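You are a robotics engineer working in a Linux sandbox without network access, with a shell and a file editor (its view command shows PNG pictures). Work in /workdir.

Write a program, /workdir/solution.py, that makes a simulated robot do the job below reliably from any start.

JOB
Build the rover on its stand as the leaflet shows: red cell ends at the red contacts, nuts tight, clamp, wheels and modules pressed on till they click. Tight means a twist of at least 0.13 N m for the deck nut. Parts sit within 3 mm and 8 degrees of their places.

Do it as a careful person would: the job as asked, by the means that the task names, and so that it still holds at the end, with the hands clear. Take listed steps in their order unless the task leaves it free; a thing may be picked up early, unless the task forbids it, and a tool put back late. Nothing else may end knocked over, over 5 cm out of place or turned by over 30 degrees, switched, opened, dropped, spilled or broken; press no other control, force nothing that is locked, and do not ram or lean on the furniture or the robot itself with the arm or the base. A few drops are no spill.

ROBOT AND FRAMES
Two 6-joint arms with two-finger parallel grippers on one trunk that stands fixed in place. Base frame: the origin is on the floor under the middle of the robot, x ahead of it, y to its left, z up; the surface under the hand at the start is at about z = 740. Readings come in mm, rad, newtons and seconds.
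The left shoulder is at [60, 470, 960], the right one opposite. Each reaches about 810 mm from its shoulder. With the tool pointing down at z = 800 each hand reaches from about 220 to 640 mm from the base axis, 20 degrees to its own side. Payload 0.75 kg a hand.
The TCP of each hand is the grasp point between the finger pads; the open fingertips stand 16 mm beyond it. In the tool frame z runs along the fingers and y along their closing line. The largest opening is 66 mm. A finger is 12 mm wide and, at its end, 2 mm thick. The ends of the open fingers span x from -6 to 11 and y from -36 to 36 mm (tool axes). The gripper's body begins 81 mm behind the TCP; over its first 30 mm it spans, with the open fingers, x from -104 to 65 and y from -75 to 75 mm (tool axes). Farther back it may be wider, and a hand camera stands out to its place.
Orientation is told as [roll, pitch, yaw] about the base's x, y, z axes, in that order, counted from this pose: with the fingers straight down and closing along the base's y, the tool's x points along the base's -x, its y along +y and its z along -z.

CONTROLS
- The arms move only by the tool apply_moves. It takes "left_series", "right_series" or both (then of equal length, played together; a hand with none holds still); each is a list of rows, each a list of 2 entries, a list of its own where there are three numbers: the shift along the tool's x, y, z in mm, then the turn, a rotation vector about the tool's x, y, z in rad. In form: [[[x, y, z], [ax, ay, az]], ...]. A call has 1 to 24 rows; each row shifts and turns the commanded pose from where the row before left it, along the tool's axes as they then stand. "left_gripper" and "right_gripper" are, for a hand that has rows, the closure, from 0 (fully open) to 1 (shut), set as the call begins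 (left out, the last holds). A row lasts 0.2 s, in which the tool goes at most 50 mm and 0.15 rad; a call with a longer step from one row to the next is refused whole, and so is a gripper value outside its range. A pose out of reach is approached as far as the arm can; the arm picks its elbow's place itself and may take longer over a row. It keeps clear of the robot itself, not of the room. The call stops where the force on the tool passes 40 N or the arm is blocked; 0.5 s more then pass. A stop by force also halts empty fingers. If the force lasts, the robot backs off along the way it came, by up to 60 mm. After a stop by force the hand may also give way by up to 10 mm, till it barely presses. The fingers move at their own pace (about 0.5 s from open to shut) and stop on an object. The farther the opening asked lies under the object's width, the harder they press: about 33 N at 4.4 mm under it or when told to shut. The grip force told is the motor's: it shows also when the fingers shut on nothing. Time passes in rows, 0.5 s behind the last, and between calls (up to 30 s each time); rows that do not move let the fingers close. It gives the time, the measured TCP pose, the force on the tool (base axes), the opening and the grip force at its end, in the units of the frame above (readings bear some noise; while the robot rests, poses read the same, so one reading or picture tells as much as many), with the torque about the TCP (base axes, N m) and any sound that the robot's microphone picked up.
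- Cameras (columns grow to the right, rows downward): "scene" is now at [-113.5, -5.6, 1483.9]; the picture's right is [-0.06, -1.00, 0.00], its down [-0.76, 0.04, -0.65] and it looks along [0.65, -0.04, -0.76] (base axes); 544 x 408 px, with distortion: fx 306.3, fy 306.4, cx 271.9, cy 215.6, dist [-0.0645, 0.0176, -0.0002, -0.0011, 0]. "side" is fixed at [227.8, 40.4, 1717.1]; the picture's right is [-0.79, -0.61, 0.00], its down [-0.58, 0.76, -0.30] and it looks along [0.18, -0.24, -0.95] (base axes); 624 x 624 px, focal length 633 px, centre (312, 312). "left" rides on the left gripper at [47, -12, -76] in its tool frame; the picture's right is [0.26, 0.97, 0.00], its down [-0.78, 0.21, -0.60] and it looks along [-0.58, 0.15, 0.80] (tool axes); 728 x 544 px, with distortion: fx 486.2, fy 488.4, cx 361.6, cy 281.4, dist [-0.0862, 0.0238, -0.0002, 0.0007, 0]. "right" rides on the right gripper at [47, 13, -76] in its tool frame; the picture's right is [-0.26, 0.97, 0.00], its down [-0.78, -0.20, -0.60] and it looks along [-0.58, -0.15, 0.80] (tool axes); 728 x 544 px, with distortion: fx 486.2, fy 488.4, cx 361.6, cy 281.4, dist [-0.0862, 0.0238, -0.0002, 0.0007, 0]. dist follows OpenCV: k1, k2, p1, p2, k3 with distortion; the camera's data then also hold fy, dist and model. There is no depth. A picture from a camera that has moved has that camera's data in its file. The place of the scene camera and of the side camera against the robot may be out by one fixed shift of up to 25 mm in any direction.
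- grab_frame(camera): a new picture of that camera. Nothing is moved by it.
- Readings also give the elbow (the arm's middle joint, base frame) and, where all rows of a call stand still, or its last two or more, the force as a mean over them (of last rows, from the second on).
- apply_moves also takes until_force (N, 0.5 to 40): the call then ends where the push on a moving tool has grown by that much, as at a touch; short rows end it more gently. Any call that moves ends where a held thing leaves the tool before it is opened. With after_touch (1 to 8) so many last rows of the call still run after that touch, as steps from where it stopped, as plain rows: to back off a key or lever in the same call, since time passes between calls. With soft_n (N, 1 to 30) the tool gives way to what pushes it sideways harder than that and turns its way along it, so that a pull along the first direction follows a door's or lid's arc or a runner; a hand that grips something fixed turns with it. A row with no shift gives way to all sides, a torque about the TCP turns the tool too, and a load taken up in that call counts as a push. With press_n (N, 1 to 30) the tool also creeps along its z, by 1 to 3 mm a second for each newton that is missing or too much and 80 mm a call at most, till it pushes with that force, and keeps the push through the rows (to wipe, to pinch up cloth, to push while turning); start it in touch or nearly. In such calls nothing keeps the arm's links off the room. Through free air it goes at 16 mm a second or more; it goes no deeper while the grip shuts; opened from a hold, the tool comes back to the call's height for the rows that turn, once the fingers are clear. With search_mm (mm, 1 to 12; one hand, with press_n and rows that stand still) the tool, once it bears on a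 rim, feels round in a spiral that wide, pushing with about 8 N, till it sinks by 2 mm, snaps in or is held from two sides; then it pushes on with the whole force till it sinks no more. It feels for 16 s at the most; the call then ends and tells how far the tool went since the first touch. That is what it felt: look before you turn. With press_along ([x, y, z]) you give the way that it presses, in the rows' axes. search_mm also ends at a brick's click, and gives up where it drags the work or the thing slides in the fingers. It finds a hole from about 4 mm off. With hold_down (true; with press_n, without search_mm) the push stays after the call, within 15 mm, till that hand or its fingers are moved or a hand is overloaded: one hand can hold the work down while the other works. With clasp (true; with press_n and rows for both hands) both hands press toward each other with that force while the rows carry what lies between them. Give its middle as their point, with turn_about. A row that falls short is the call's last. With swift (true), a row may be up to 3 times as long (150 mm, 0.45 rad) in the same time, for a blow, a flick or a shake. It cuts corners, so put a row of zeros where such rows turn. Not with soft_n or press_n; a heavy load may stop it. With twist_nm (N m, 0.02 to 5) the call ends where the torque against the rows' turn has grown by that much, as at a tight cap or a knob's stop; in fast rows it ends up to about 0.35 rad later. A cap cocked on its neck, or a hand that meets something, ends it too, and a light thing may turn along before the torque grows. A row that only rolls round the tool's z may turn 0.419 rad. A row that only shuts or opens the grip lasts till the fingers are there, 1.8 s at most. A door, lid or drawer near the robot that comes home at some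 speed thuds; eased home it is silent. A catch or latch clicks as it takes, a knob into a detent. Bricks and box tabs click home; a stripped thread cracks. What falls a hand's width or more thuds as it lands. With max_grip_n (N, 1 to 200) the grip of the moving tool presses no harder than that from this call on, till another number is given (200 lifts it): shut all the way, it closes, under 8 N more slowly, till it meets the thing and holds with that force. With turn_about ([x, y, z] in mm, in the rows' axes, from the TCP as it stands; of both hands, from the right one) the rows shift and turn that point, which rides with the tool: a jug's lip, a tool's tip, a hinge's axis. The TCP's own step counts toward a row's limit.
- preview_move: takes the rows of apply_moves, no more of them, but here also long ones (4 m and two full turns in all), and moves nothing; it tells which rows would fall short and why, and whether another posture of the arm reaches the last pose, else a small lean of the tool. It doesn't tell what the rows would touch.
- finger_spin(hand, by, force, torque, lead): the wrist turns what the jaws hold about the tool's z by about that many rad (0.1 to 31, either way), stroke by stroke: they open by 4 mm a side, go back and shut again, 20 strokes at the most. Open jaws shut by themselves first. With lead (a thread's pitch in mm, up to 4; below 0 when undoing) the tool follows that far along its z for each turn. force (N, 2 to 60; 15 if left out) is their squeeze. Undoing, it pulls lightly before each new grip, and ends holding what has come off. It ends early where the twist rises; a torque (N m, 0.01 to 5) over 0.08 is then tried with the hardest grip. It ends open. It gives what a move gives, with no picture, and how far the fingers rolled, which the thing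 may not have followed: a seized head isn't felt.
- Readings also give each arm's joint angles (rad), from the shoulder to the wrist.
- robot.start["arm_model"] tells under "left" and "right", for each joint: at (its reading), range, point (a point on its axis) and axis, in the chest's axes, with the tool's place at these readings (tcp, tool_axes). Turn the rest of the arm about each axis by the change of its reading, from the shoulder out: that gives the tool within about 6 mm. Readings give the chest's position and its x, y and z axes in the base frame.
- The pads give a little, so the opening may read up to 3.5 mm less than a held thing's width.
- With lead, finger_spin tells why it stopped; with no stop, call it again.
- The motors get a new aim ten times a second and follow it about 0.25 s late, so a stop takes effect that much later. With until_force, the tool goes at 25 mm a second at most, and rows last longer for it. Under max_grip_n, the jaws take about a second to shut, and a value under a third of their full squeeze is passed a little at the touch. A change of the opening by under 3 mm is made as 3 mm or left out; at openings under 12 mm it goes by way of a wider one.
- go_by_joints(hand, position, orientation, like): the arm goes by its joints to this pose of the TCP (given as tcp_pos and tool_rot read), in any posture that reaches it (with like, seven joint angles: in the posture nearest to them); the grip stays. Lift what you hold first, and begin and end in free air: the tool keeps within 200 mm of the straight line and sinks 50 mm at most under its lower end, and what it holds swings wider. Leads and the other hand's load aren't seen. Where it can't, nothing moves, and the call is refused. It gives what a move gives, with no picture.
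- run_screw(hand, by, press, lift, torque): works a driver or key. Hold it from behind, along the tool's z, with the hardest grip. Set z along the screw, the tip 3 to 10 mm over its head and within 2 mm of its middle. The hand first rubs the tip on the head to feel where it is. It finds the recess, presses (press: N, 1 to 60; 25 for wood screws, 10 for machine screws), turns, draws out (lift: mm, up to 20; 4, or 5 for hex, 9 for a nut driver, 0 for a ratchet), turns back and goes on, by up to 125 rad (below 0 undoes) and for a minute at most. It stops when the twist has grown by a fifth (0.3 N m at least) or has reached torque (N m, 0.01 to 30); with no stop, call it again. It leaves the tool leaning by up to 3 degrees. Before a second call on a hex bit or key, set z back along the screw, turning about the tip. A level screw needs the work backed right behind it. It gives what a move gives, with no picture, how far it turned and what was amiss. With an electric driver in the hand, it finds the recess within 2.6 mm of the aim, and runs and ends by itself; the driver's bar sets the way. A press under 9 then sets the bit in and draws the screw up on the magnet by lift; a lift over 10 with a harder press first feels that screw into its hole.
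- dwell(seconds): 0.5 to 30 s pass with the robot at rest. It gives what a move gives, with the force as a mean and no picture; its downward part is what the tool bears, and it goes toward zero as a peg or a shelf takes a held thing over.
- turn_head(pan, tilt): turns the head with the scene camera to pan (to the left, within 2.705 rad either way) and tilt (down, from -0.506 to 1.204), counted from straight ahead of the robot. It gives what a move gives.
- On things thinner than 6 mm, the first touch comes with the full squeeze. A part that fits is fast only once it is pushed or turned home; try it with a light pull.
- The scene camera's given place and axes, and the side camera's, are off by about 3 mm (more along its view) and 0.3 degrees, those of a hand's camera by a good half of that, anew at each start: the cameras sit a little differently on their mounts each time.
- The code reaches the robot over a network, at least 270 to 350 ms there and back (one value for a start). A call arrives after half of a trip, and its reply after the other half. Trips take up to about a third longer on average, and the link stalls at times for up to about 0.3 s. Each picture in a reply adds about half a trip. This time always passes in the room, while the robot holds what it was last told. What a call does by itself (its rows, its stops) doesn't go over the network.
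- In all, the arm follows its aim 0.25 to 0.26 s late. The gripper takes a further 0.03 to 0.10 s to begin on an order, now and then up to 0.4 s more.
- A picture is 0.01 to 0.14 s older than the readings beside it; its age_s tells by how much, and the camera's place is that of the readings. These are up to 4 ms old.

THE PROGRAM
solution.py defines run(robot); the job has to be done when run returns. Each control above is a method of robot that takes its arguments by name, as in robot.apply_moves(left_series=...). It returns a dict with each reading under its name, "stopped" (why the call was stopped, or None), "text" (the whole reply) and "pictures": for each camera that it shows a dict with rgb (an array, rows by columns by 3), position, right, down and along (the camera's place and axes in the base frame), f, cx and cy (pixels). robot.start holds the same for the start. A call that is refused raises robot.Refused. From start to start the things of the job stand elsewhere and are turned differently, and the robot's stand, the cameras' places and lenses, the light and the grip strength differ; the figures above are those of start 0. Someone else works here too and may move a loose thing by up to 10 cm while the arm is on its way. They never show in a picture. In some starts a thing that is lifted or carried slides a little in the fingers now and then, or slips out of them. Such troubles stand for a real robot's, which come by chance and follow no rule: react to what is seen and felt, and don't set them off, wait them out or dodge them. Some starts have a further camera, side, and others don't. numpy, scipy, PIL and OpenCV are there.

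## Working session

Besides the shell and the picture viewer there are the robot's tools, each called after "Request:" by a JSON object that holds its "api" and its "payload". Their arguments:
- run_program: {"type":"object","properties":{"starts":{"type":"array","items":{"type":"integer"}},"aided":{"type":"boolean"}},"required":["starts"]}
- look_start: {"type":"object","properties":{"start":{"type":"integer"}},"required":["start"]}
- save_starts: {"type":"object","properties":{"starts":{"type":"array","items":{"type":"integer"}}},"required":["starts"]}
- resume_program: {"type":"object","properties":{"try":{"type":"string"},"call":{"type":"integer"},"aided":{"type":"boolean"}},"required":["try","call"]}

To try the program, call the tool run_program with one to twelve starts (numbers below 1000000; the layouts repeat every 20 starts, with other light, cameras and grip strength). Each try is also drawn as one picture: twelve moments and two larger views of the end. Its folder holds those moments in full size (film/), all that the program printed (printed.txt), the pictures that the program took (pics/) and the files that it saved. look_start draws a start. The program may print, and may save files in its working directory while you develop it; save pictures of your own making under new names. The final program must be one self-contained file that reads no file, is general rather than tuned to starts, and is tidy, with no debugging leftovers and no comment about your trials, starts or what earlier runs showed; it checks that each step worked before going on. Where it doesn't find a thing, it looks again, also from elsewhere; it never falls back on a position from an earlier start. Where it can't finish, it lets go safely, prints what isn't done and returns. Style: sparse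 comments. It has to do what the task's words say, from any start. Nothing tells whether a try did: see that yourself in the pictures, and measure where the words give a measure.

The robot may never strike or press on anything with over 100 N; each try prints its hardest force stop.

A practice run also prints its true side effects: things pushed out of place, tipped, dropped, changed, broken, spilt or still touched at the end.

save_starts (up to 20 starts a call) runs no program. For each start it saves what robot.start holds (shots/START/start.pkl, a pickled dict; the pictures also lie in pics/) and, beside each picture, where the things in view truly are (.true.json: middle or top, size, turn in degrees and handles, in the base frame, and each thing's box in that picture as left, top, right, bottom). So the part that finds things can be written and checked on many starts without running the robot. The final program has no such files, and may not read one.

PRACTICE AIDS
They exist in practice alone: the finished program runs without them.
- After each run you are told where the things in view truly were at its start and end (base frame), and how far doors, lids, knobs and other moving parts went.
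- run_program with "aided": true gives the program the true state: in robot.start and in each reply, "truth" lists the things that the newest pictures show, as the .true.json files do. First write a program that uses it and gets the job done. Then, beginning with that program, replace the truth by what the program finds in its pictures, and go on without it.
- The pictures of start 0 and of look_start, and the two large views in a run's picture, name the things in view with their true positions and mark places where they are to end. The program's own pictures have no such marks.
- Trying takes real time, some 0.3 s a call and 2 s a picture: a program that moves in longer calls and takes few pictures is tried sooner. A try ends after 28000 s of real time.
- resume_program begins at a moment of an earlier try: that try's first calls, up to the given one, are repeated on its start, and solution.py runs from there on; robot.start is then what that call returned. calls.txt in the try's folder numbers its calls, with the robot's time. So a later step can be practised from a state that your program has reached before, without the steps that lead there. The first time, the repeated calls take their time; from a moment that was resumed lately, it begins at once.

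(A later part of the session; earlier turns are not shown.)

```bash
cd /workdir; cat src/j_build.py; cat exp/dev.py exp/r1.py build.py show.py o.sh lib.py
```

```text
# ---------------------------------------------------------------- fitting parts

class Fitter(Handler):
    """Puts parts into their seats."""

    def __init__(self, rig):
        super().__init__(rig)
        self.planned, self.heard = None, 0

    def goal(self, seat):
        return (seat.host.part if seat.host else self.chassis).T @ shifted(seat.T, seat.proud * EZ)

    def sense(self, hand, seat):
        """One look at a seat and at the held part."""
        view = self.look(hand)
        if view.amiss:
            raise Stopped('the rover is not seen on its stand')
        if seat.mark and not seat.part:
            goal, others = self.goal(seat), self.bodies(self.chassis, seat.host and seat.host.part)
            fit = Fit(seat.mark, goal, world_spread(goal, [.5, .5, .1], .001), [view], others, worth=40)
            note('mark', fit.count, '%.2f' % fit.share, fit.T[:3, 3] - goal[:3, 3])
            if fit.count > 12 and fit.share > .3:
                seat.T = seat.T @ pose(change(goal, fit.T)[:3])
        if hand.load:
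            self.feel_load(hand, view)
        return view

    def over(self, hand, seat, height, aside=0.):
        """The tool pose that holds the part over its seat."""
        goal = seat.kind.nearest(self.goal(seat), self.planned)
        return shifted(goal, seat.way * height + aside) @ inv(hand.grip)

    def tip(self, hand, seat):
        """The held part's tip in the tool's frame, its height over its place, and how far aside it is."""
        goal = seat.kind.nearest(self.goal(seat), hand.held)
        tip = -seat.tip * seat.way @ goal[:3, :3]
        off = apply(hand.held, tip) - apply(goal, tip)
        return apply(hand.grip, tip), off @ seat.way, off - seat.way * (off @ seat.way)

    def line_up(self, hand, seat, height, aside=0., free=True, force=0 * EZ):
        size = seat.kind.size
        self.steer(hand, self.over(hand, seat, height, aside), self.tip(hand, seat)[0], seat.way,
                   (.6 * size, 3 if seat.kind.round else size), free, force)
        note('  to %.1f' % height, '%.1f' % norm(force), '%.2f' % self.tip(hand, seat)[1], self.tip(hand, seat)[2], hand.arm.force)
        return self.tip(hand, seat)[1]

    def enter(self, hand, seat):
        """Brings the held part past the rims of its seat, feeling round in a spiral where it lands on one."""
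        self.line_up(hand, seat, seat.entry + 6.5)
        self.sense(hand, seat)
        for over in (4, 1.7, -.5, -3):
            height = self.line_up(hand, seat, max(seat.entry + over, -.3), free=over > 1)
        u, k = unit(np.cross(seat.way, EX)), 0
        v = np.cross(seat.way, u)
        for _ in range(26):
            if height < seat.inside or k > 17:
                break
            aside = (u * np.cos(2.4 * k) + v * np.sin(2.4 * k)) * .45 * np.sqrt(k)
            force = (unit(aside - self.tip(hand, seat)[2]) - seat.way) * min(k / 2, 1.5)
            before, height = height, self.line_up(hand, seat, height - (1.5 if k else 2), aside, False, force)
            if before - height < .9:
                k += 1
                if k % 6 == 0:
                    self.sense(hand, seat)
                    height = self.tip(hand, seat)[1]
        return height < seat.inside

    def latched(self):
        return self.rig.catches[self.heard:][-1:] == [1]

    def home(self, hand, seat, slack):
        return self.latched() if seat.clicks else self.tip(hand, seat)[1] < slack

    def drive(self, hand, seat):
        """Pushes an entered part on, harder and harder, till it is home or goes no farther."""
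        _, height, aside = self.tip(hand, seat)
        force, push = 0., seat.slant - seat.way
        if height > 14:
            self.glide(hand, self.over(hand, seat, 7), 6., False)
            height = self.tip(hand, seat)[1]
        while force < 2 * seat.push and height > -7 and norm(self.tip(hand, seat)[2]) < 5:
            if self.home(hand, seat, .8) or force and hand.base[:3, :3] @ hand.arm.force @ seat.way > seat.push:
                break
            before, advance = height, np.clip(height + .3, 1, 3)
            try:
                height = self.line_up(hand, seat, height - advance, aside / 2, False, force * push)
            except Stopped:
                break
            if before - height < .3 * advance or height < 0:
                force += max(1.5, seat.push / 7)
        hand.arm.ease(5 * self.latched() * push @ hand.base[:3, :3])
        if not self.latched():
            self.sense(hand, seat)
        note('seated', self.latched(), self.tip(hand, seat)[1:], hand.arm.force)
        return self.home(hand, seat, 1.7)

    def insert(self, hand, seat):
        """Puts the held part into its seat; draws it out and tries anew while it doesn't go home."""
        self.go(hand, self.over(hand, seat, seat.entry + 24) @ pose([-10 * (seat.kind is NUT), 0, 0]), 35.)
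        self.heard, width = len(self.rig.catches), hand.pinch[1]
        for _ in range(3):
            self.sense(hand, seat)
            tool = self.over(hand, seat, 0)[None]
            if strain(hand, tool, -.02)[0] == np.inf or crowding(self.relief(), tool, width, width)[0] > 3:
                note('awkward', strain(hand, tool, -.02), crowding(self.relief(), tool, width, width))
                return False
            self.glide(hand, self.over(hand, seat, seat.entry + 10))
            if self.enter(hand, seat) and (self.drive(hand, seat) or self.drive(hand, seat)) or self.latched():
                return True
            self.glide(hand, shifted(hand.tool(), seat.way * (seat.entry + 18 - self.tip(hand, seat)[1])), 6., False)
        return False

    def press(self, seat):
        """Presses a part that lies in its seat on till it clicks."""
        hand, g = self.hold_in_place(seat.part, 20 * seat.way)
        self.planned, self.heard = seat.part.T, len(self.rig.catches)
        self.take_up(hand, seat.part, g)
        self.drive(hand, seat)
        self.release(hand)
        self.recheck(hand, seat)
        return self.latched()

    def inspect(self, hand, seat, part):
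        """Whether a part that was let go lies in its seat."""
        view, kind = self.sense(hand, seat), part.kind
        goal = kind.nearest(self.goal(seat), part.T)
        others = self.finder.fixed + self.bodies(part)
        fits = [Fit(kind.shape, T, world_spread(T, shift, turn), [view], others)
                for T, shift, turn in ((goal, [.5, .5, .3], .01), (part.T, 2., .06))]
        note('inspect', *[(f.count, round(f.share, 2), change(goal, f.T) * [1, 1, 1, 1e3, 1e3, 1e3]) for f in fits])
        fit = fits[int(fits[1].score > 1.3 * fits[0].score + 5)]
        part.T = fit.T
        distance, turn = kind.off(fit.T, goal)
        return fit.share > .18 and distance < 2.5 and turn < .12

    def recheck(self, hand, seat):
        """Looks at a seat, if need be from other sides too; empties it if its part is not seen in it."""
        part = seat.part
        for k in range(3):
            if k:
                hand = self.turn_to(self.goal(seat)[:3, 3], 170, along=unit(rz(2.5 * k) @ [.35, 0, -1] - seat.way))
            if self.inspect(hand, seat, part):
                return
        seat.empty()
        part.seat = None
        self.lose(part)

    def stroke(self, hand, tools, grip):
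        """Turns a nut along the tool poses and goes back; tells the twist that the wrist has felt."""
        arm, pad = hand.arm, (PAD_X, 0, 13)

        def stray(tool):
            return norm(apply(hand.tool(), pad) - apply(tool, pad))
        for _ in range(4):
            if stray(tools[0]) > 1.1:
                self.steer(hand, tools[0], pad)
        path = [hand.joints(T) for T in tools]
        arm.slide(path[1:], 10., wait=5, width=0, max_grip_n=grip)
        twist, held = arm.torque[5] / tools[0][2, 2], stray(tools[-1]) < 6 and 18.5 < arm.width < 24
        note('stroke', len(tools) - 1, grip, apply(hand.tool(), pad) - apply(tools[-1], pad), 'twist %.3f w %.1f' % (twist, arm.width), arm.force)
        if not held:
            arm.open_to(34)
            raise Stopped('the fingers came off the nut')
        arm.slide(path[-2::-1], 10., wait=3, width=29)
        return twist

    def screw_down(self, seat):
        """Runs a nut down with a light grip. Then tightens it in short strokes, till a firm grip slips on it."""
        part = seat.part
        hand, tools = plan_stroke(self.hands, self.relief(part), self.goal(seat)[:3, 3] - seat.proud * EZ)
        note('stroke plan', hand.arm.name, len(tools), tools[0][:3, 2])
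        self.use(hand)
        hand.arm.open_to(WIDEST, 1)
        self.go(hand, pose(self.goal(seat)[:3, 3] + 30 * EZ) @ tools[0])
        self.gauge(hand, seat)
        tools = pose(self.goal(seat)[:3, 3] - seat.proud * EZ) @ tools
        hand.arm.open_to(29, 1)
        self.glide(hand, shifted(tools[0], (seat.proud + 7) * EZ))
        self.glide(hand, shifted(tools[0], seat.proud * EZ), 5.)
        while seat.proud > .25:
            heights = [h for h in seat.proud - LEAD * STRIDE * np.arange(len(tools)) if h > .2]
            self.stroke(hand, [shifted(T, EZ * max(h - 1, 0)) for T, h in zip(tools, heights)], 8)
            seat.proud, part.T = heights[-1], self.goal(seat)
        twists = []
        while len(twists) < 24 and (len(twists) < 6 or np.median(twists[-3:]) < .15):
            twists.append(self.stroke(hand, tools[:5], 23))
        seat.proud, part.T = 0., self.goal(seat)
        self.back_off(hand, 35)
        hand.arm.open_to(WIDEST, 1)
        self.gauge(hand, seat)
        seat.done = not seat.proud and np.median(twists[-3:]) > .1

    def gauge(self, hand, seat):
        """Sees that a nut is on its stud, and about as high as reckoned."""
        part, goal = seat.part, self.goal(seat)
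        fit = Fit(NUT.shape, goal, world_spread(goal, [.4, .4, 2], .01), [self.look(hand)], self.finder.fixed + self.bodies(part))
        higher = fit.T[2, 3] - goal[2, 3]
        note('gauge', fit.count, '%.2f' % fit.share, fit.T[:3, 3] - goal[:3, 3])
        if fit.share < .2:
            self.recheck(hand, seat)
            raise Moved('the nut was not seen from there')
        if abs(higher) > 2:
            seat.proud = float(np.clip(seat.proud + higher - 1, 0, THREAD))


# ---------------------------------------------------------------- the job

SPAN, LEFT_OFF = 675., 44.


class Builder(Fitter):
    def __init__(self, rig):
        super().__init__(rig)
        self.seats, self.stuck = seats(), None

    def see_face(self, wheel):
        """A wheel's hub can only be told from its cap in a view from the side."""
        centre, axis = wheel.T[:3, 3], wheel.T[:3, 2]
        if all(abs(unit(v.T[:3, 3] - centre) @ axis) < .5 or norm(v.T[:3, 3] - centre) > 260 for v in wheel.views):
            view = self.look(self.turn_to(centre, 190, along=unit(-axis * np.sign(axis @ centre) - EZ)))
            if not self.review(wheel, view):
                self.lose(wheel, [view])

    def recover(self):
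        """Frees a hand that was stopped; puts back what it holds, or looks for what it has lost."""
        hand, way, self.stuck = self.active, self.stuck, None
        part = hand.load
        if part and not part.seat and hand.arm.width > hand.pinch[1] - 6:
            near = self.planned is not None and norm(hand.held[:3, 3] - self.planned[:3, 3]) < 25
            self.glide(hand, shifted(hand.tool(), 25 * (way if near else EZ)), 8., False)
            return self.set_down(hand, part.T)
        if part:
            part.T, hand.load = hand.held, None
        hand.arm.open_to(max(hand.arm.width, 20) + 6)
        self.back_off(hand, 30)
        if part and not part.seat:
            self.lose(part)

    def persist(self, step_, done, way=EZ, tries=12):
        """Takes a step again and again, recovering from its troubles, till it is done."""
        self.shunned = []
        for _ in range(tries):
            try:
                if self.stuck is not None:
                    self.recover()
                if not done():
                    step_()
            except (Trouble, np.linalg.LinAlgError) as why:
                print(f'Once more: {why}.')
                note('TROUBLE', why)
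                self.stuck = way if isinstance(why, Stopped) or self.active.load else None
            if done() and self.stuck is None:
                return True
        return False

    def choose(self, seat):
        """The nearest part that can be brought to a seat, and the plan for it. Clears the way if there is none."""
        goal, lift = self.goal(seat), seat.way * (seat.entry + 24)
        if all(p.seat for p in self.parts if p.kind is seat.kind):
            self.survey(seat.kind)
        loose = sorted([p for p in self.parts if not p.seat], key=lambda p: norm(p.T[:3, 3] - goal[:3, 3]))
        spares = [p for p in loose if p.kind is seat.kind]
        if not spares:
            raise Trouble(f'no {seat.kind.name} is to be seen')
        for part in spares:
            if part.kind is WHEEL:
                self.see_face(part)
            if move := self.plan(part, goal, lift):
                return part, move
        for part, other in itertools.product(spares, loose):
            near = min(norm(other.T[:3, 3] - T[:3, 3]) for T in (part.T, goal)) < other.kind.size + 80
            if other is not part and near and self.plan(part, goal, lift, other):
                self.park(other)
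                raise Moved(f'the {other.kind.name} was in the way')
        self.lose(spares[0])

    def bring(self, seat):
        """Moves a part one step on toward a seat."""
        part, move = self.choose(seat)
        hand, self.planned = move.hand, move.end
        self.pick(part, move)
        if not move.final:
            return self.set_down(hand, move.end)
        if not self.insert(hand, seat):
            self.shunned.append(move.start @ grasps_of(part.kind).poses[move.grasp])
            return self.set_down(hand, move.start)
        seat.part, part.seat = part, seat
        self.release(hand)
        self.recheck(hand, seat)
        seat.done = self.latched() if seat.clicks else not seat.proud
        if part.kind is DECK:
            self.top = part
        self.finder.ground = Relief([(MAT, ORIGIN)] + self.bodies(*[p for p in self.parts if not p.seat]))

    def advance(self, seat):
        if not seat.part:
            self.bring(seat)
        elif seat.kind is NUT:
            self.screw_down(seat)
        elif seat.clicks:
            seat.done = self.press(seat)
        else:
            self.recheck(self.turn_to(self.goal(seat)[:3, 3], 170), seat)
            seat.done = True

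    def fill(self, seat):
        if not self.persist(lambda: self.advance(seat), lambda: seat.done, seat.way):
            raise Trouble(f'the {seat.kind.name} could not be fitted')
        note('DONE', seat.kind.name)

    def audit(self):
        """While more catches were heard to let go than to take again, presses the clicked parts on once more."""
        clicked = [seat for seat in self.seats if seat.clicks and seat.done]
        for seat in clicked[::-1]:
            self.persist(lambda: self.press(seat), lambda: sum(self.rig.catches) >= len(clicked), seat.way, 1)

    def overreach(self):
        """How far the station has to come nearer till the arms reach all over the chassis with ease."""
        far = np.array([(*at, 0) for at in STUDS[:2]] + [(60, 40, 0), (60, -40, 0)])
        for d in range(0, 100, 4):
            if np.min([norm((far - d * EX - hand.shoulder)[:, :2]) for hand in self.hands], 0).max() < SPAN - 10 * (d > 0):
                break
        return d

    def draw_near(self):
        """Clears the strip before the station and pulls it nearer."""
        for part in self.parts:
            P = apply(part.T, part.kind.shape.hull)
            if P[:, 2].min() < -2 and P[:, 0].min() < MAT_X[0] and np.abs(P[:, 1]).min() < MAT_Y + 15:
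                return self.park(part)
        self.haul(-self.overreach())

    def offset(self):
        return norm(self.active.drift()[:2, 3])

    def push_back(self):
        self.haul(self.offset() - LEFT_OFF + 5)

    def move_station(self, step_, done):
        """Moves the station unless it stands well already, and then looks where the loose parts have got to."""
        if not done():
            self.persist(step_, done)
            self.parts = [part for part in self.parts if part.seat]
            self.survey()

    def build(self):
        self.begin()
        self.move_station(self.draw_near, lambda: not self.overreach())
        for seat in self.seats:
            if seat is self.seats[9]:
                self.move_station(self.push_back, lambda: self.offset() < LEFT_OFF)
            self.fill(seat)
            self.audit()


def seats():
    """The places of all parts, in the leaflet's order."""
    shaft = Shape(rod((0, 0), (-2.3, 9.5), 3, WHITE) + rod((0, 0), (8.2, 15.5), 4.9, YELLOW), bevel=.8)
    motors = [Seat(MOTOR, pose([44, 40 * s, 35.1], rx(PI * (s > 0))), 13, 11, 8, inside=3.) for s in BOTH]
    clamp = Seat(CLAMP, pose([44.05, 0, 51.1]), 6.5, 5, 32)
    wheels = [Seat(WHEEL, pose([0, -25.5, 0], rx(-PI / 2)), 10.3, 8, 30, motor, shaft, s * EY, -.3 * EZ)
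              for s, motor in zip(BOTH, motors)]
    cells = [Seat(CELL, pose([x, 0, 33.1], rx(-red * PI / 2)), 15, 9, 9) for x, red in CELL_SEATS.items()]
    spacers = [Seat(SPACER, pose([*at, 41.1]), 42.5, 17, 5, mark=Shape(stud((0, 0), 41.1))) for at in STUDS]
    deck = Seat(DECK, pose([0, 0, 60.1]), 8.5, 2, 8)
    nuts = [Seat(NUT, pose([*at, 68.1]), 2.2, 8, 3, mark=Shape(stud((0, 0), 68.1 + THREAD))) for at in STUDS]
    modules = [Seat(kind, pose(at), entry, at[2], 32, deck, slant=.25 * EX * (kind is RANGE)) for kind, at, entry in (
        (CONTROLLER, (43, 0, 13.5), 4.4), (DRIVER, (-9, 33, 13.5), 4.4), (SOUNDER, (-9, -34, 11.5), 5),
        (RANGE, (-57.6, 0, 25), 5.9))]
    return [*motors, clamp, *wheels, *cells, *spacers, deck, *nuts, *modules]


import os, pickle, time, traceback, json
np.set_printoptions(precision=2, suppress=True, linewidth=220)
_T0 = time.time(); _OUT = open('out.txt', 'w') if 'runs' in os.getcwd() else None; _N = [0, 0]
def note(*a): print('%3d' % _N[0], *a, file=_OUT, flush=True)
_NAMED = {k: v for k, v in globals().items() if isinstance(v, (Kind, Shape))}
_NAMED.update({k + '.shape': v.shape for k, v in _NAMED.items() if isinstance(v, Kind)})
class _P(pickle.Pickler):
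    def persistent_id(self, o):
        if isinstance(o, _Spy): return 'robot'
        if isinstance(o, Finder): return 'finder'
        if isinstance(o, type) and o.__name__ in globals(): return 'class ' + o.__name__
        for k, v in _NAMED.items():
            if v is o: return k
class _U(pickle.Unpickler):
    def persistent_load(self, k):
        if k == 'robot': return self.robot
        if k == 'finder': return Finder()
        return globals()[k[6:]] if k.startswith('class ') else _NAMED[k]
class _Spy:
    def __init__(self, robot): self.r = robot; self.start = robot.start; self.Refused = robot.Refused; self.truth = None
    def __getattr__(self, name):
        def f(**k):
            r = getattr(self.r, name)(**k); _N[0] += 1
            if name == 'grab_frame': self.truth = r.get('truth')
            if r.get('stopped') or 'heard' in r['text']: note('  >>', name, r.get('stopped'), [l for l in r['text'].splitlines() if 'heard' in l])
            odd = [l for l in r['text'].splitlines() if re.search('short|measured|reach|could|block', l)]
            if odd and not r.get('stopped'): note('  ?>', odd)
            return r
        return f
def save(w, S, tag):
    w._relief = (None, None); w._table = w.finder.table
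    with open('state_%s.pkl' % tag, 'wb') as f: _P(f).dump((w, S, _N[0]))
    note('== saved', tag, 'call', _N[0], 'real %.0f' % (time.time() - _T0), 'cpu %.0f' % time.process_time())
_look = Bench.look
def _logged(self, hand, first=False):
    v = _look(self, hand, first); f = v.__dict__.pop('fit')
    if self.parts or f[0].share < .45: note('    look', *['%d %.2f' % (g.count, g.share) for g in f], change(ORIGIN, self.chassis.T) * [1, 1, 1, 1e3, 1e3, 1e3])
    v.call = _N[0]
    with open('views.log', 'ab') as o: pickle.dump(dict(call=_N[0], hand=hand.arm.name, T=v.T, tool=hand.tool(), width=hand.arm.width, load=hand.load and (hand.load.kind.name, hand.held), parts=[(p.kind.name, p.T, bool(p.seat)) for p in self.parts if p is not hand.load], truth=self.rig.robot.truth, base=hand.base, chassis=self.chassis.T, mount=hand.mount), o)
    return v
Bench.look = _logged
def session(robot, cls):
    spy = _Spy(robot); cfg = json.load(open('/workdir/exp/cfg.json'))
    if cfg.get('resume'):
        u = _U(open('/workdir/runs/%s/state_%s.pkl' % tuple(cfg['resume']), 'rb')); u.robot = spy; w, S, _N[0] = u.load()
        w.finder.table = getattr(w, '_table', ORIGIN)
        w.finder.ground = Relief([(MAT, ORIGIN)] + w.bodies(*[p for p in w.parts if not p.seat]))
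        for old, new in zip(S, seats()):
            for k in ('entry', 'tip', 'push', 'slant', 'inside'): setattr(old, k, getattr(new, k))
    else:
        w = cls(Rig(spy)); S = w.seats; w.begin()
        for p in w.parts: note(p.kind.name, '%.2f' % p.merit, p.T[:3, 3], p.T[2, :3])
        note('missing', [k.name for k in w.missing()]); save(w, S, 's')
    return w, cfg
def run(robot):
    try:
        w, cfg = session(robot, Builder); S = w.seats
        for i in cfg.get('steps', range(20)):
            if i == 0 and w.overreach():
                note('overreach', w.overreach()); w.move_station(w.draw_near, lambda: not w.overreach()); save(w, S, 'h')
            if i == 9: w.move_station(w.push_back, lambda: w.offset() < LEFT_OFF)
            try: w.fill(S[i]); w.audit()
            except Trouble as e:
                note('GAVE UP', e)
                if not cfg.get('goon'): break
            save(w, S, i)
        for h in w.hands: w.rest(h)
    except Exception: note(traceback.format_exc())
import glob,sys
def source(extra=()):
    return ''.join(open(f).read() for f in sorted(glob.glob('/workdir/src/*.py'))+list(extra))
if __name__=='__main__':
    open('/workdir/solution.py','w').write(source(sys.argv[1:]).rstrip()+'\n')
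"""show.py RUN call... [-z zoom] [-r radius] [-n (no overlay too)] [-a at kind]"""
from lib import *
import argparse
KINDS={k.name:k for k in KIT}
def logs(run):
    d=sorted(glob.glob('/workdir/runs/%s*'%run))[0]; out={}
    with open(d+'/views.log','rb') as f:
        while True:
            try: r=pickle.load(f)
            except EOFError: break
            out[r['call']]=r
    pics=sorted(p for p in glob.glob(d+'/pics/*.png') if not os.path.basename(p).startswith('000') and ('left' in p or 'right' in p))
    pics.sort(key=lambda p:int(os.path.basename(p).split('_')[0]))
    for r,p in zip(out.values(),pics[-len(out):] if len(pics)>len(out)+1 else pics): r['pic']=p
    return out
def view_of(r):
    j=json.load(open(r['pic'][:-4]+'.json')); j['rgb']=cv2.imread(r['pic'])[...,::-1]
    v=View(j); v.T=r['T']; v.raw=j['rgb']
    for hull, side in itertools.product(FINGER_HULLS, BOTH):
        P = (np.array(hull) + [0, r['width'] / 2, 0]) * [1, side, 1]
        P = (P[:, None, None] + (P[:, None] - P[:, None, None]) * np.linspace(0, 1, 8)[:, None]).reshape(-1, 3)
        o = cv2.convexHull(np.clip(v.pixel(apply(inv(r['mount']), P)), -9000, 9000).astype(np.int32))
        cv2.fillConvexPoly(v.free, o, 0); cv2.polylines(v.free, [o], True, 0, 14)
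    return v
def bodies_of(r): return [(KINDS[n].shape,T) for n,T,_ in r['parts']]
def state(run,tag):
    import lib
    g=lib.__dict__
    if '_U' not in g:
        keep=g['note']; exec(open('/workdir/exp/dev.py').read(),g); g['note']=lambda *a:print(*a) if g.get('LOUD') else None
    u=g['_U'](open(sorted(glob.glob('/workdir/runs/%s*'%run))[0]+'/state_%s.pkl'%tag,'rb')); u.robot=None
    g.setdefault('Worker',g['Builder']); w,S,n=u.load(); w.chassis.kind=BODY; w.finder.table=getattr(w,'_table',ORIGIN); w.seats=S
    return w,S,n
if __name__=='__main__':
    a=argparse.ArgumentParser(); a.add_argument('run'); a.add_argument('calls',type=int,nargs='+'); a.add_argument('-z',type=float,default=1); a.add_argument('-r',type=int,default=0)
    a.add_argument('-n',action='store_true'); a.add_argument('-p',action='store_true'); a.add_argument('-c',type=int,default=2); a.add_argument('-g',type=float,default=1); a.add_argument('-a',type=float,nargs=3); a=a.parse_args()
    L=logs(a.run); ims=[]
    for c in a.calls:
        r=L[c]; v=view_of(r); B=[(MAT,ORIGIN),(CHASSIS,r.get('chassis',ORIGIN))]+([(KINDS[r['load'][0]].shape,r['load'][1])] if r['load'] else [])
        B+=[b for b in bodies_of(r) if norm(v.project(b[1][:3,3])-v.middle)<600 and apply(inv(v.T),b[1][:3,3])[2]>30]
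        crop=(np.array(a.a) if a.a else apply(r['tool'],[3,0,12]),a.r) if a.r else None
        if a.n or a.p: ims.append(draw(v,[],scale=a.z,img=v.raw,crop=crop,gain=a.g))
        if not a.p: ims.append(draw(v,B,scale=a.z,img=v.raw,crop=crop,gain=a.g,cols=[(0,255,255),(0,255,255),(255,0,255) if r['load'] else (0,255,0)]+[(0,255,0)]*30))
    mont(ims,'/workdir/tmp/m.png',a.c,1)
#!/bin/sh
# o.sh RUN [extra grep -v patterns]
r=$1; shift
d=/workdir/runs/$r; [ -d $d ] || d=$(ls -d $d* | head -1)
cat $d/out.txt | grep -v -e review -e sides -e "   look" "$@" | sed 's/np.float64//g; s/array//g; s/  */ /g' | cut -c1-${W:-200}
import os
os.environ['OPENBLAS_NUM_THREADS']='1'
import glob,pickle,time,json,sys
for _f in sorted(glob.glob('/workdir/src/*.py')): exec(compile(open(_f).read(),_f,'exec'))
DEBUG=os.environ.get('DBG','').split(',')
note=lambda *a:None
from mont import mont
np.set_printoptions(precision=2,suppress=True,linewidth=200)
def draw(view,bodies,others=(),scale=1,img=None,crop=None,cols=((0,255,255),(255,0,255),(0,255,0),(255,255,0)),gain=1):
    im=np.clip((view.rgb if img is None else img)[...,::-1]*gain,0,255).astype('u1')
    im=cv2.resize(im,None,fx=scale,fy=scale,interpolation=cv2.INTER_CUBIC)
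    for i,(s,T) in enumerate(bodies):
        e=Edges(view,s,T,[b for j,b in enumerate(bodies) if j!=i]+list(others),3,most=5000,pitch=5./scale)
        for u in (e.uv+.5)*scale-.5: cv2.circle(im,(int(u[0]*16),int(u[1]*16)),9,cols[i%len(cols)],-1,cv2.LINE_AA,4)
    if crop is not None:
        c=(view.project(crop[0])*scale).astype(int); r=crop[1]
        im=cv2.getRectSubPix(im,(2*r,2*r),(float(c[0]),float(c[1])))
    return im
```

```bash
cd /workdir; W=190 ./o.sh 030_start110 | awk '$1>=540 && $1<=600' | head -70
```

```text
540 width 11.7 13
544 mark 0 0.00 [0. 0. 0.]
544 load 0 0.00 0.00 [-0. 0. -0. -0. 0. -0.] [-0. 0. -0. -0. 0. -0.]
546 to 49.0 0.0 50.04 [0.37 0.04 0. ] [0.6 0.5 1.5]
547 mark 0 0.00 [0. 0. 0.]
547 load 0 0.00 0.00 [-0. 0. -0. -0. 0. -0.] [-0. 0. -0. -0. 0. -0.]
548 to 46.5 0.0 47.03 [ 0.5 -0.54 0. ] [ 1.2 -1. 1.5]
549 to 44.2 0.0 44.76 [0.28 0.2 0. ] [-1.6 1.5 0.6]
550 to 42.0 0.0 42.05 [ 0.74 -0.52 0. ] [ 1.8 -1.8 1.1]
551 to 39.5 0.0 41.05 [ 0.85 -0.3 0. ] [-1.1 0.1 0.5]
552 to 39.1 0.0 40.22 [ 1.02 -0.01 0. ] [ 1.5 -1.2 1.6]
553 to 38.7 0.7 37.75 [0.29 0.41 0. ] [ 1.3 -0.7 0.8]
555 to 5.4 0.0 5.46 [0.09 0.67 0. ] [-2. 3. 0.8]
556 to 2.5 0.0 1.87 [0.25 0.59 0. ] [-1.8 2.1 1.6]
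557 to -0.3 0.0 0.50 [0.2 0.39 0. ] [-0.3 0.7 1. ]
559 mark 0 0.00 [0. 0. 0.]
559 load 0 0.00 0.00 [-0. 0. -0. -0. 0. -0.] [-0. 0. -0. -0. 0. -0.]
559 seated False ((0.3714713066275195), ([ 0.28, -1.12, 0. ])) [ 0.9 -1.4 -1.5]
563 inspect (61, (0.29), ([ 0.34, 0.17, -0.01, -1.06, 2.55, -0. ])) (61, (0.29), ([ 0.24, 0.44, 0.27, 13.17, 12.65, -0. ]))
563 DONE spacer
563 == saved 8 call 563 real 661 cpu 93
574 at grasp [ 0.11 -0.11 0.81 -0. 0. 0. ] [-1.8 -2.9 1.6]
575 width 3.5 4.7
576 haul 2.5 [0.32 0.56 0.3 ] [ 0.01 -0. -0. ] [-7.8 -9.5 6.2] 3.5 [ -5.61 13.46 -16.01 2.03 -2.15 -4.23] [ 0.08 -1.38 2.43 -0.08 1.92 0.04]
577 haul 5.0 [0.32 0.87 0.3 ] [ 0.01 -0.01 -0.01] [-11.2 -11.5 7.2] 3.5 [-10.24 12.6 -18.47 -0.1 -13.79 1.11] [ 0.91 -1.2 3.56 -0.11 2.74 -0.02]
578 haul 7.5 [ 0.56 1.28 -0.04] [ 0.01 -0.01 -0.01] [-16.5 -14.3 9.5] 3.5 [-14.76 10.61 -21.26 -1.61 -21.38 4.53] [ 2.32 -1.29 5.08 0.04 4.01 -0.06]
579 haul 10.0 [ 0.69 1.67 -0.03] [ 0.01 -0.01 -0.02] [-16.6 -17.4 12.4] 3.5 [-19.22 9.61 -23.65 -1.62 -29.32 7.01] [ 1.4 -2.23 5.27 -0.15 4.5 -0.07]
580 haul 12.5 [0.65 1.98 0.14] [ 0.01 -0.01 -0.02] [-19.4 -19.1 11.1] 3.5 [-24.48 8.64 -25.81 0.03 -36.07 2.3 ] [ 2.01 -1.17 6.6 -0.07 5.05 -0.07]
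581 haul 15.0 [0.76 2.16 0.06] [ 0.01 -0.02 -0.02] [-22.5 -20.2 11.6] 3.5 [-29.15 7.41 -27.7 0.29 -42.99 1.69] [ 2.99 -0.75 7.69 0.01 5.84 -0.06]
582 haul 16.244408919348206 [ 2.49 3.74 -0.07] [-0. -0.01 -0.02] [-20.1 -16. 7.4] 3.5 [-34.28 5.76 -31.96 -3.12 -33.84 3.72] [ 3.36 0.66 7.19 0.13 5.1 -0.05]
583 haul 18.744408919348206 [ 2.58 3.85 -0.08] [ 0. -0.01 -0.02] [-24.4 -20.9 9.6] 3.5 [-36.57 7.51 -36.52 -3.07 -38.07 2.63] [ 3.47 0.39 8.66 0.13 6.05 -0.02]
584 haul 21.244408919348206 [ 2.7 3.99 -0.12] [ 0. -0.01 -0.02] [-26.9 -24.3 9.9] 3.5 [-41.23 6.67 -39.79 -5.25 -44.85 2.58] [ 3.45 1.06 10.18 -0.09 6.92 -0.06]
585 >> apply_moves stopped in row 2 (right hand): the force on the tool passed its limit at 40 N (the readings are from after the stop); the commanded pose is now the measured one []
594 hauled [93.24 7.18 0. 0. 0. 0. ] [92.97 6.51 0. 0. 0. -0. ]
```

```bash
cd /workdir; W=190 ./o.sh 030_start118 | awk '$1>=579 && $1<=660' | head -60
```

```text
579 inspect (61, (0.35), ([-0.15, 0.27, -0.01, -2.06, -1.18, 0. ])) (60, (0.37), ([ 0.16, 0.12, 0.21, -13.81, -20.76, 0.02]))
579 DONE spacer
579 == saved 8 call 579 real 664 cpu 88
591 at grasp [-0.58 -0.62 -0.77 -0. 0.01 -0. ] [-2.6 -2.8 0.4]
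592 width 3.6 4.7
593 haul 2.5 [ 0.28 0.35 -0.01] [ 0.01 -0. -0. ] [-11.2 -11.4 9.5] 3.6 [ -4.58 16.43 -15.87 3.85 -2.81 -5.34] [ 0.76 -2.45 2.88 -0.05 2.62 -0.01]
594 haul 5.0 [ 0.26 0.59 -0.16] [ 0.01 -0.01 -0.01] [-11.8 -11.2 7.4] 3.6 [ -8.48 15.15 -19.09 -0.2 -13.23 2.81] [ 1.09 -1.14 3.74 -0.13 2.91 0.01]
595 haul 7.5 [-0.05 2.01 -0.04] [ 0.01 -0.01 -0.01] [-14. -14.1 9.2] 3.6 [-16.33 13.82 -20.49 1.7 -21.26 0.25] [ 1.15 -1.26 4.73 -0.18 3.78 0. ]
596 haul 10.0 [-0.16 2.48 -0.16] [ 0.01 -0.01 -0.02] [-18.3 -19.3 16.1] 3.6 [-19.81 13.47 -24.78 6.19 -27.6 -1.53] [ 1.23 -3.82 5.1 -0.11 4.83 -0.02]
597 haul 12.5 [-0.16 2.83 -0.15] [ 0.01 -0.02 -0.02] [-22.7 -21.6 12.5] 3.6 [-24.25 11.37 -24.81 7.45 -38.02 -1.94] [ 2.23 -1.28 7.67 -0.23 5.74 -0.03]
598 haul 15.0 [-0.13 3.39 -0.26] [ 0.01 -0.01 -0.02] [-24. -23.3 12. ] 3.6 [-28.46 10.12 -28.41 3.43 -42.16 2.7 ] [ 2.25 -0.53 8.69 -0.38 6.26 -0.04]
599 haul 17.5 [-0.24 3.5 -0.32] [ 0.01 -0.02 -0.03] [-25.8 -24.1 12.6] 3.6 [-33.3 10.33 -33.86 4.23 -46.65 6.32] [ 2.81 -0.29 9.43 -0.31 6.89 -0.03]
600 >> apply_moves stopped in row 2 (right hand): the force on the tool passed its limit at 40 N (the readings are from after the stop); the commanded pose is now the measured one []
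609 hauled [97.22 14.62 0. 0. 0. -0. ] [96.84 14.76 0. 0. 0. -0. ]
621 at grasp [-6.87 3.82 0.92 0. -0.01 0.01] [-5. -2. 16.5]
622 width 0.0 4.7
631 hauled [96.84 14.49 0. 0. 0. -0. ] [96.77 14.64 0. 0. 0. -0. ]
643 at grasp [-6.2 0.4 2.93 0.01 -0.01 0. ] [-8.7 -5.5 15.3]
644 width 0.0 4.7
653 hauled [97.06 14.39 0. 0. 0. -0. ] [96.66 14.42 0. 0. 0. -0. ]
```

```bash
cd /workdir; for r in 110 118 113; do echo == $r; W=110 ./o.sh 030_start$r | awk '$1<=215' | grep -e haul -e overreach -e TROUBLE -e '>>' -e plan -e controller | awk '{ if ($2=="haul") { n++; if (n%4==0) print } else print }' | head -34; done
```

```text
== 110
 68 controller 0.95 [-164.18 274.55 5.54] [ 0. -0. 1.]
 68 overreach 84
 68 plan controller left True ((0.2981402910171066), 0) 0.0 [-0.31 -0.14 -0.94] [-0.31 -0.14 -0.94] [-105. 312
106 haul 10.0 [-0.29 1.71 1.02] [-0.01 -0. -0. ] [ 15.4 -10.8 -3.7] 3.5 [-12.12 0.78 2.18 -7. 28.01 2.86] [ 1.
110 haul 18.147531295904216 [-3.73 3.92 1.6 ] [-0.01 0.01 -0.02] [ 23.5 -15.9 0.6] 3.5 [-32.06 7.03 16.57 -7.2
114 haul 20.328492742364272 [-13.76 10.29 2.36] [-0.02 0.01 -0.02] [ 22.6 -13.7 -1. ] 3.5 [-41.81 13.33 17.36 
118 haul 24.372454260424707 [-22.12 15.83 2.34] [-0.03 0. -0.03] [ 23.9 -14.5 -2. ] 3.5 [-44.58 6.8 33.38 -3.4
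122 haul 23.564191064902026 [-35.32 24.04 2.43] [-0.03 0. -0.03] [ 23.7 -14.8 -1.3] 3.5 [-49.67 15.27 22.65 2.
134 hauled [ 43.38 -25.12 0. 0. 0. 0.01] [ 43.47 -24.86 0. 0. 0. 0.01]
147 haul 2.5 [ 0.01 -0.02 -0. ] [-0. -0. -0.] [ 0.8 2. -0.4] 3.5 [ 2.09 4.47 -5.5 1.59 5.56 2.03] [ 0.35 -0.21
151 haul 12.5 [-0.12 -2.15 1.09] [0.01 0. 0.01] [14.9 9.9 -0.3] 3.5 [23.23 -2.21 16.28 9.34 20.57 0.42] [-3. -
155 haul 22.148058302604046 [-2.29 -4.53 1.41] [0.01 0.01 0.02] [20. 14.7 -0.2] 3.5 [45.6 6.95 19.46 6.32 45.5
159 haul 26.0502263928154 [-10.57 -10.56 1.94] [0.03 0. 0.03] [23.3 14.1 -0.4] 3.5 [57.28 13.17 18.57 7. 45.35
163 haul 27.010293268464615 [-30.69 -24.09 1.98] [0.03 0.01 0.03] [22.3 15.1 0.4] 3.5 [61.45 8.28 23.65 1.56 3
175 hauled [96.32 8.8 0. 0. 0. -0. ] [96.29 8.81 0. 0. 0. -0. ]
211 plan motor right True ((2.191268052687798), 0) 0.0 [ 0.5 0. -0.87] [ 0.5 0. -0.87] [ 44.06 -39.94 35.1 ] [
== 118
 40 controller 0.72 [-135.11 321.81 13.5 ] [0. 0. 1.]
 40 overreach 84
 56 haul 10.0 [-0.45 1.36 2.76] [-0.01 -0. -0.01] [11.6 -9.1 -4.9] 3.6 [-12.44 -2.96 6.7 -2.06 27.48 -0.45] [ 
 60 haul 20.0 [-1.25 2.85 2.33] [-0.02 0.01 -0.02] [ 20.6 -13.4 -2.5] 3.6 [-36.44 6.77 32.09 -1.45 37.3 0.13] 
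 64 haul 28.021155715277274 [-6.22 5.43 1.46] [-0.04 0.01 -0.02] [ 22.2 -12.1 -1. ] 3.6 [-51.74 17.16 23.56 1.
 68 haul 25.535231772800287 [-33.46 22.02 2.48] [-0.03 0. -0.02] [ 24.6 -15.5 -2.9] 3.6 [-51.64 2.69 39.86 -3.
 78 hauled [ 40.97 -22.42 0. 0. 0. 0.01] [ 41.29 -22.36 0. 0. 0. 0. ]
 93 haul 7.5 [-0.55 -0.84 1.29] [ 0.01 -0. 0. ] [ 6.1 5.2 -3.2] 3.6 [ 8.44 -5.68 0.03 3.08 19.05 1.31] [-0.72 
 97 haul 17.319797672344162 [-1.59 -2.6 2.09] [0.01 0.01 0.02] [19.1 14.7 -0.3] 3.6 [34.06 -2.07 21.98 3.31 28
101 haul 23.484592578168936 [-7.41 -7.72 2.28] [0.03 0. 0.03] [22.6 16.8 -2.5] 3.6 [48.59 1.97 31.09 7.59 31.7
105 haul 25.247080109249573 [-21.26 -17.54 2.25] [0.04 0. 0.02] [22.5 15.4 -2.4] 3.6 [58.55 -1.55 36.18 1.77 2
107 >> apply_moves None ['heard: thud, thud']
109 haul 21.247080109249573 [-46.8 -36.94 2.42] [0.02 0.01 0.02] [20. 15.1 -3.9] 3.6 [48.39 -0.39 30.23 -2.91 
120 hauled [98.63 16.29 0. 0. 0. -0. ] [98.62 16.07 0. 0. 0. -0. ]
201 plan motor right True ((2.059113824586428), 0) 0.0 [ 0.34 0. -0.94] [ 0.34 0. -0.94] [ 44.06 -39.65 35.1 ]
== 113
 87 controller 0.70 [-152.05 332.47 13.49] [ 0. -0. 1.]
 87 overreach 52
103 haul 10.0 [-0.21 1.67 2.08] [-0.01 -0. -0.01] [11.1 -7.7 -1.9] 3.5 [-18.06 -8.82 22.86 -14.51 5.62 6.72] [
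107 haul 20.0 [-0.03 2.64 1.51] [-0.01 0.01 -0.02] [ 19.2 -14.1 -3.2] 3.5 [-39.3 2.31 25.64 -12.27 36.66 4.73]
111 haul 24.07966297581823 [-9.45 9.83 2.97] [-0.03 -0. -0.03] [ 17.6 -12.1 -4.7] 3.7 [-55.14 1.76 26.77 -17.9
115 haul 29.72732323893722 [-17.69 16.04 2.61] [-0.03 0. -0.03] [ 23.9 -16.1 -3. ] 3.7 [-60.69 4.68 37.24 -12.
127 hauled [ 31.77 -19.93 0. 0. 0. 0.01] [ 31.73 -20.13 0. 0. 0. 0.01]
186 plan motor right True ((2.1355534068094713), 0) 0.0 [ 0.34 0.01 -0.94] [ 0.34 -0. -0.94] [ 43.18 -40.01 35
```

```bash
cd /workdir; W=150 ./o.sh 030_start114 | awk '$1>=865' | grep -v -e ' to ' | awk '{ if ($2=="stroke" && $3!="plan") { n++; if (n%6==1) print } else {n=0; print} }' | head -90
```

```text
865 gauge 109 0.48 [-0.47 0.4 -0.38]
865 DONE nut
865 == saved 13 call 865 real 1217 cpu 85
865 plan nut right True ((0.29245095107668345), 0) 0.0 [-0.21 0.22 -0.95] [ 0.3 0.17 -0.94] [-72.15 -44.23 73.11] [ 6.52 0. 10.27]
877 at grasp [ 0.35 -0.11 -0.04 -0. -0. 0. ] [-3.4 -1.6 0.5]
878 width 20.5 21.8
882 mark 0 0.00 [0. 0. 0.]
882 load 57 0.52 0.57 [ 0.04 -0.53 -0.04 -0.23 2.58 -0.09] [ 0.13 -0.53 -0.25 -0.03 35.16 -0.02]
885 mark 0 0.00 [0. 0. 0.]
885 load 57 0.60 0.65 [ 0.1 -0.52 -0.1 -0.24 3.74 -0.09] [ 0.16 -0.53 -0.29 0.09 34.64 0.03]
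896 mark 0 0.00 [0. 0. 0.]
896 load 57 0.57 0.63 [ 0.13 -0.51 -0.14 -0.34 3.8 -0.13] [ 0.22 -0.53 -0.41 -0.15 37.45 -0.06]
902 mark 0 0.00 [0. 0. 0.]
902 load 57 0.59 0.64 [ 0.11 -0.5 -0.11 -0.26 3.61 -0.1 ] [ 0.18 -0.51 -0.31 0.07 30.73 0.02]
902 seated False ((1.5200476330012265), ([ 0.14, -0.85, 0. ])) [-0.6 -2.6 -0.3]
906 inspect (71, (0.05), ([ 0.15, 0.03, -0.01, -0.1 , 0.37, 0. ])) (71, (0.08), ([ 0.69, 0.32, 1.35, -3.37, 0.23, -0. ]))
908 inspect (87, (0.04), ([-0.09, 0.1 , -0.01, -0.35, -0.13, 0. ])) (90, (0.07), ([ 0.03, -3.21, 0.27, 24.35, -3.18, -0.05]))
910 inspect (95, (0.04), ([ 0.02, -0.09, -0.01, -0.05, 0.04, -0. ])) (95, (0.05), ([ 1.46, -0.81, -0.09, -8.56, 0.22, 0. ]))
922 TROUBLE the nut was not where it should be
922 plan nut right True ((2.1896159302028533), 0) 0.0 [-0.45 0.74 -0.5 ] [ 0.48 0.13 -0.87] [-71.63 -45.83 73.11] [-2.14 0. 12.31]
932 at grasp [-0.44 -0.65 0.35 -0. 0. -0. ] [-3. -1.8 0.7]
933 width 20.5 21.8
936 mark 33 0.08 [-0.06 -0.09 -0. ]
936 load 63 0.49 0.56 [ 0.05 -0.25 0.07 -0.47 7.13 0.27] [ 2.41 0.15 -4.11 -0.76 51.97 0.42]
939 mark 34 0.12 [0.07 0.28 0.01]
939 load 63 0.49 0.50 [ 0.01 -0.23 0.07 -0.56 8.6 0.33] [-0.58 -0.32 0.5 -2.54 63.29 1.52]
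950 mark 0 0.00 [0. 0. 0.]
950 load 63 0.39 0.50 [ 0.17 -0.26 0.03 -0.2 -1.78 0.11] [-0.3 -0.28 0.28 -1.39 39.54 0.81]
953 mark 0 0.00 [0. 0. 0.]
953 load 64 0.39 0.48 [ 0.24 -0.21 0. -0.11 -4.42 0.06] [-0.27 -0.27 0.18 -1.98 46.5 1.17]
953 seated False ((0.8128275812472197), ([-0.63, 0.78, 0. ])) [-1.5 -1. -2.3]
957 inspect (110, (0.38), ([ -0.01, 0.72, 0.33, -1.58, -13.87, 0.01])) (109, (0.6), ([ -1.86, 0.95, 1.74, -2.21, -25.35, -0.01]))
959 inspect (94, (0.6), ([-1.08, 0.83, 0.08, -0.51, -3.79, 0. ])) (94, (0.7), ([ -1.04, 0.86, 0.37, -0.99, -53.83, 0.03]))
959 stroke plan left 52 [ 0. 0. -1.]
963 gauge 107 0.49 [-0.8 0.28 1.98]
972 stroke 51 8 [-0.07 -0.37 0.12] twist 0.018 w 21.1 [ 4. -5. 2.1]
1021 stroke 29 8 [0.68 0.59 3.56] twist 0.057 w 21.1 [ 0.8 -0.8 -0.3]
1048 stroke 4 23 [-0.2 0.74 1.65] twist 0.151 w 21.1 [-0.8 0.1 -0.6]
1052 gauge 107 0.39 [-0.76 0.46 3.29]
1052 stroke plan left 52 [ 0. 0. -1.]
1055 gauge 107 0.43 [-0.67 0.16 0.44]
1062 stroke 51 8 [ 0.16 -0.38 -1.48] twist 0.101 w 21.7 [ 4.7 -5.9 1.5]
1073 TROUBLE the fingers came off the nut
1075 stroke plan left 52 [ 0. 0. -1.]
1079 gauge 107 0.46 [-0.26 -0.79 -2.52]
1083 stroke 4 23 [-1.06 0.33 0.9 ] twist 0.126 w 21.1 [-3.9 4.5 -2.5]
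1098 gauge 107 0.14 [-0.07 0.29 1.97]
1099 inspect (108, (0.49), ([-1.35, 1.06, 0.27, -3.08, -4.22, -0. ])) (108, (0.56), ([ -1.2 , 0.85, 0.93, -32.08, -34.35, 0.25]))
1099 TROUBLE the nut was not seen from there
1099 stroke plan left 52 [ 0. 0. -1.]
1102 gauge 107 0.43 [-0.67 0.26 2.57]
1109 stroke 51 8 [-10.19 5.12 -0.31] twist 0.176 w 10.8 [-11.7 14.3 11.7]
1110 TROUBLE the fingers came off the nut
1112 stroke plan left 52 [ 0. 0. -1.]
1116 gauge 107 0.45 [-0.42 -1.09 -3. ]
1122 stroke 4 23 [-1.19 -0.15 1.42] twist 0.167 w 21.1 [-0.7 -0.2 -1.8]
1143 gauge 107 0.14 [-0.02 0.43 2.14]
1144 inspect (108, (0.45), ([-1.35, 1. , 0.28, -3. , -3.22, -0. ])) (108, (0.54), ([ -1.21, 0.76, 1.02, -40.51, -30.68, 0.03]))
1144 TROUBLE the nut was not seen from there
1144 stroke plan left 52 [ 0. 0. -1.]
1147 gauge 107 0.43 [-0.72 0.25 2.41]
1154 stroke 51 8 [ 0.26 -0.71 -2.26] twist 0.071 w 21.7 [ 3.2 -4.4 -1.8]
1183 stroke 4 23 [-0.35 1.15 1.21] twist 0.252 w 20.8 [-3.4 2.8 0.4]
1189 gauge 107 0.44 [-0.87 0.11 2.28]
1189 stroke plan left 52 [ 0. 0. -1.]
1192 gauge 107 0.45 [-0.72 0.19 1.13]
1198 stroke 51 8 [-0.54 0.22 -1.55] twist 0.138 w 21.4 [ 1.5 -2.3 -1.1]
1225 stroke 4 23 [0.07 1.12 0.97] twist 0.252 w 20.8 [-4. 5.3 -0.9]
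1231 gauge 107 0.44 [-0.79 0.26 2.44]
1231 stroke plan left 52 [ 0. 0. -1.]
1234 gauge 107 0.43 [-0.73 0.09 0.9 ]
1241 stroke 51 8 [-0.2 -0.39 -1.84] twist 0.098 w 21.4 [ 3. -3.8 -1.6]
1263 stroke 4 23 [-0.06 0.8 1.13] twist 0.245 w 20.8 [-4.2 5.6 -3.6]
1273 gauge 107 0.43 [-0.8 0.26 2.47]
1273 stroke plan left 52 [ 0. 0. -1.]
1276 gauge 107 0.47 [-0.64 0.23 1.02]
1286 stroke 51 8 [-11.78 5.74 0.41] twist 0.148 w 2.8 [-16.2 19.9 10.6]
1287 TROUBLE the fingers came off the nut
1289 stroke plan left 52 [ 0. 0. -1.]
1293 gauge 107 0.45 [-0.36 -1.06 -2.59]
1301 stroke 4 23 [-1.39 -1.26 -0.91] twist 0.196 w 20.5 [-2.2 1.2 -2.5]
1320 gauge 107 0.12 [-0.05 0.2 1.26]
1321 inspect (108, (0.48), ([-1.34, 1.01, 0.26, -3.24, -4.16, -0. ])) (108, (0.55), ([ -1.19, 0.8 , 0.92, -34.68, -36.91, 0.17]))
1321 TROUBLE the nut was not seen from there
1321 GAVE UP the nut could not be fitted
```

```bash
cd /workdir; ./py show.py 030_start114 963 1052 1055 -z 2 -r 260 -n -a -73 -44 66 -c 2
```

```text
(no output)
```

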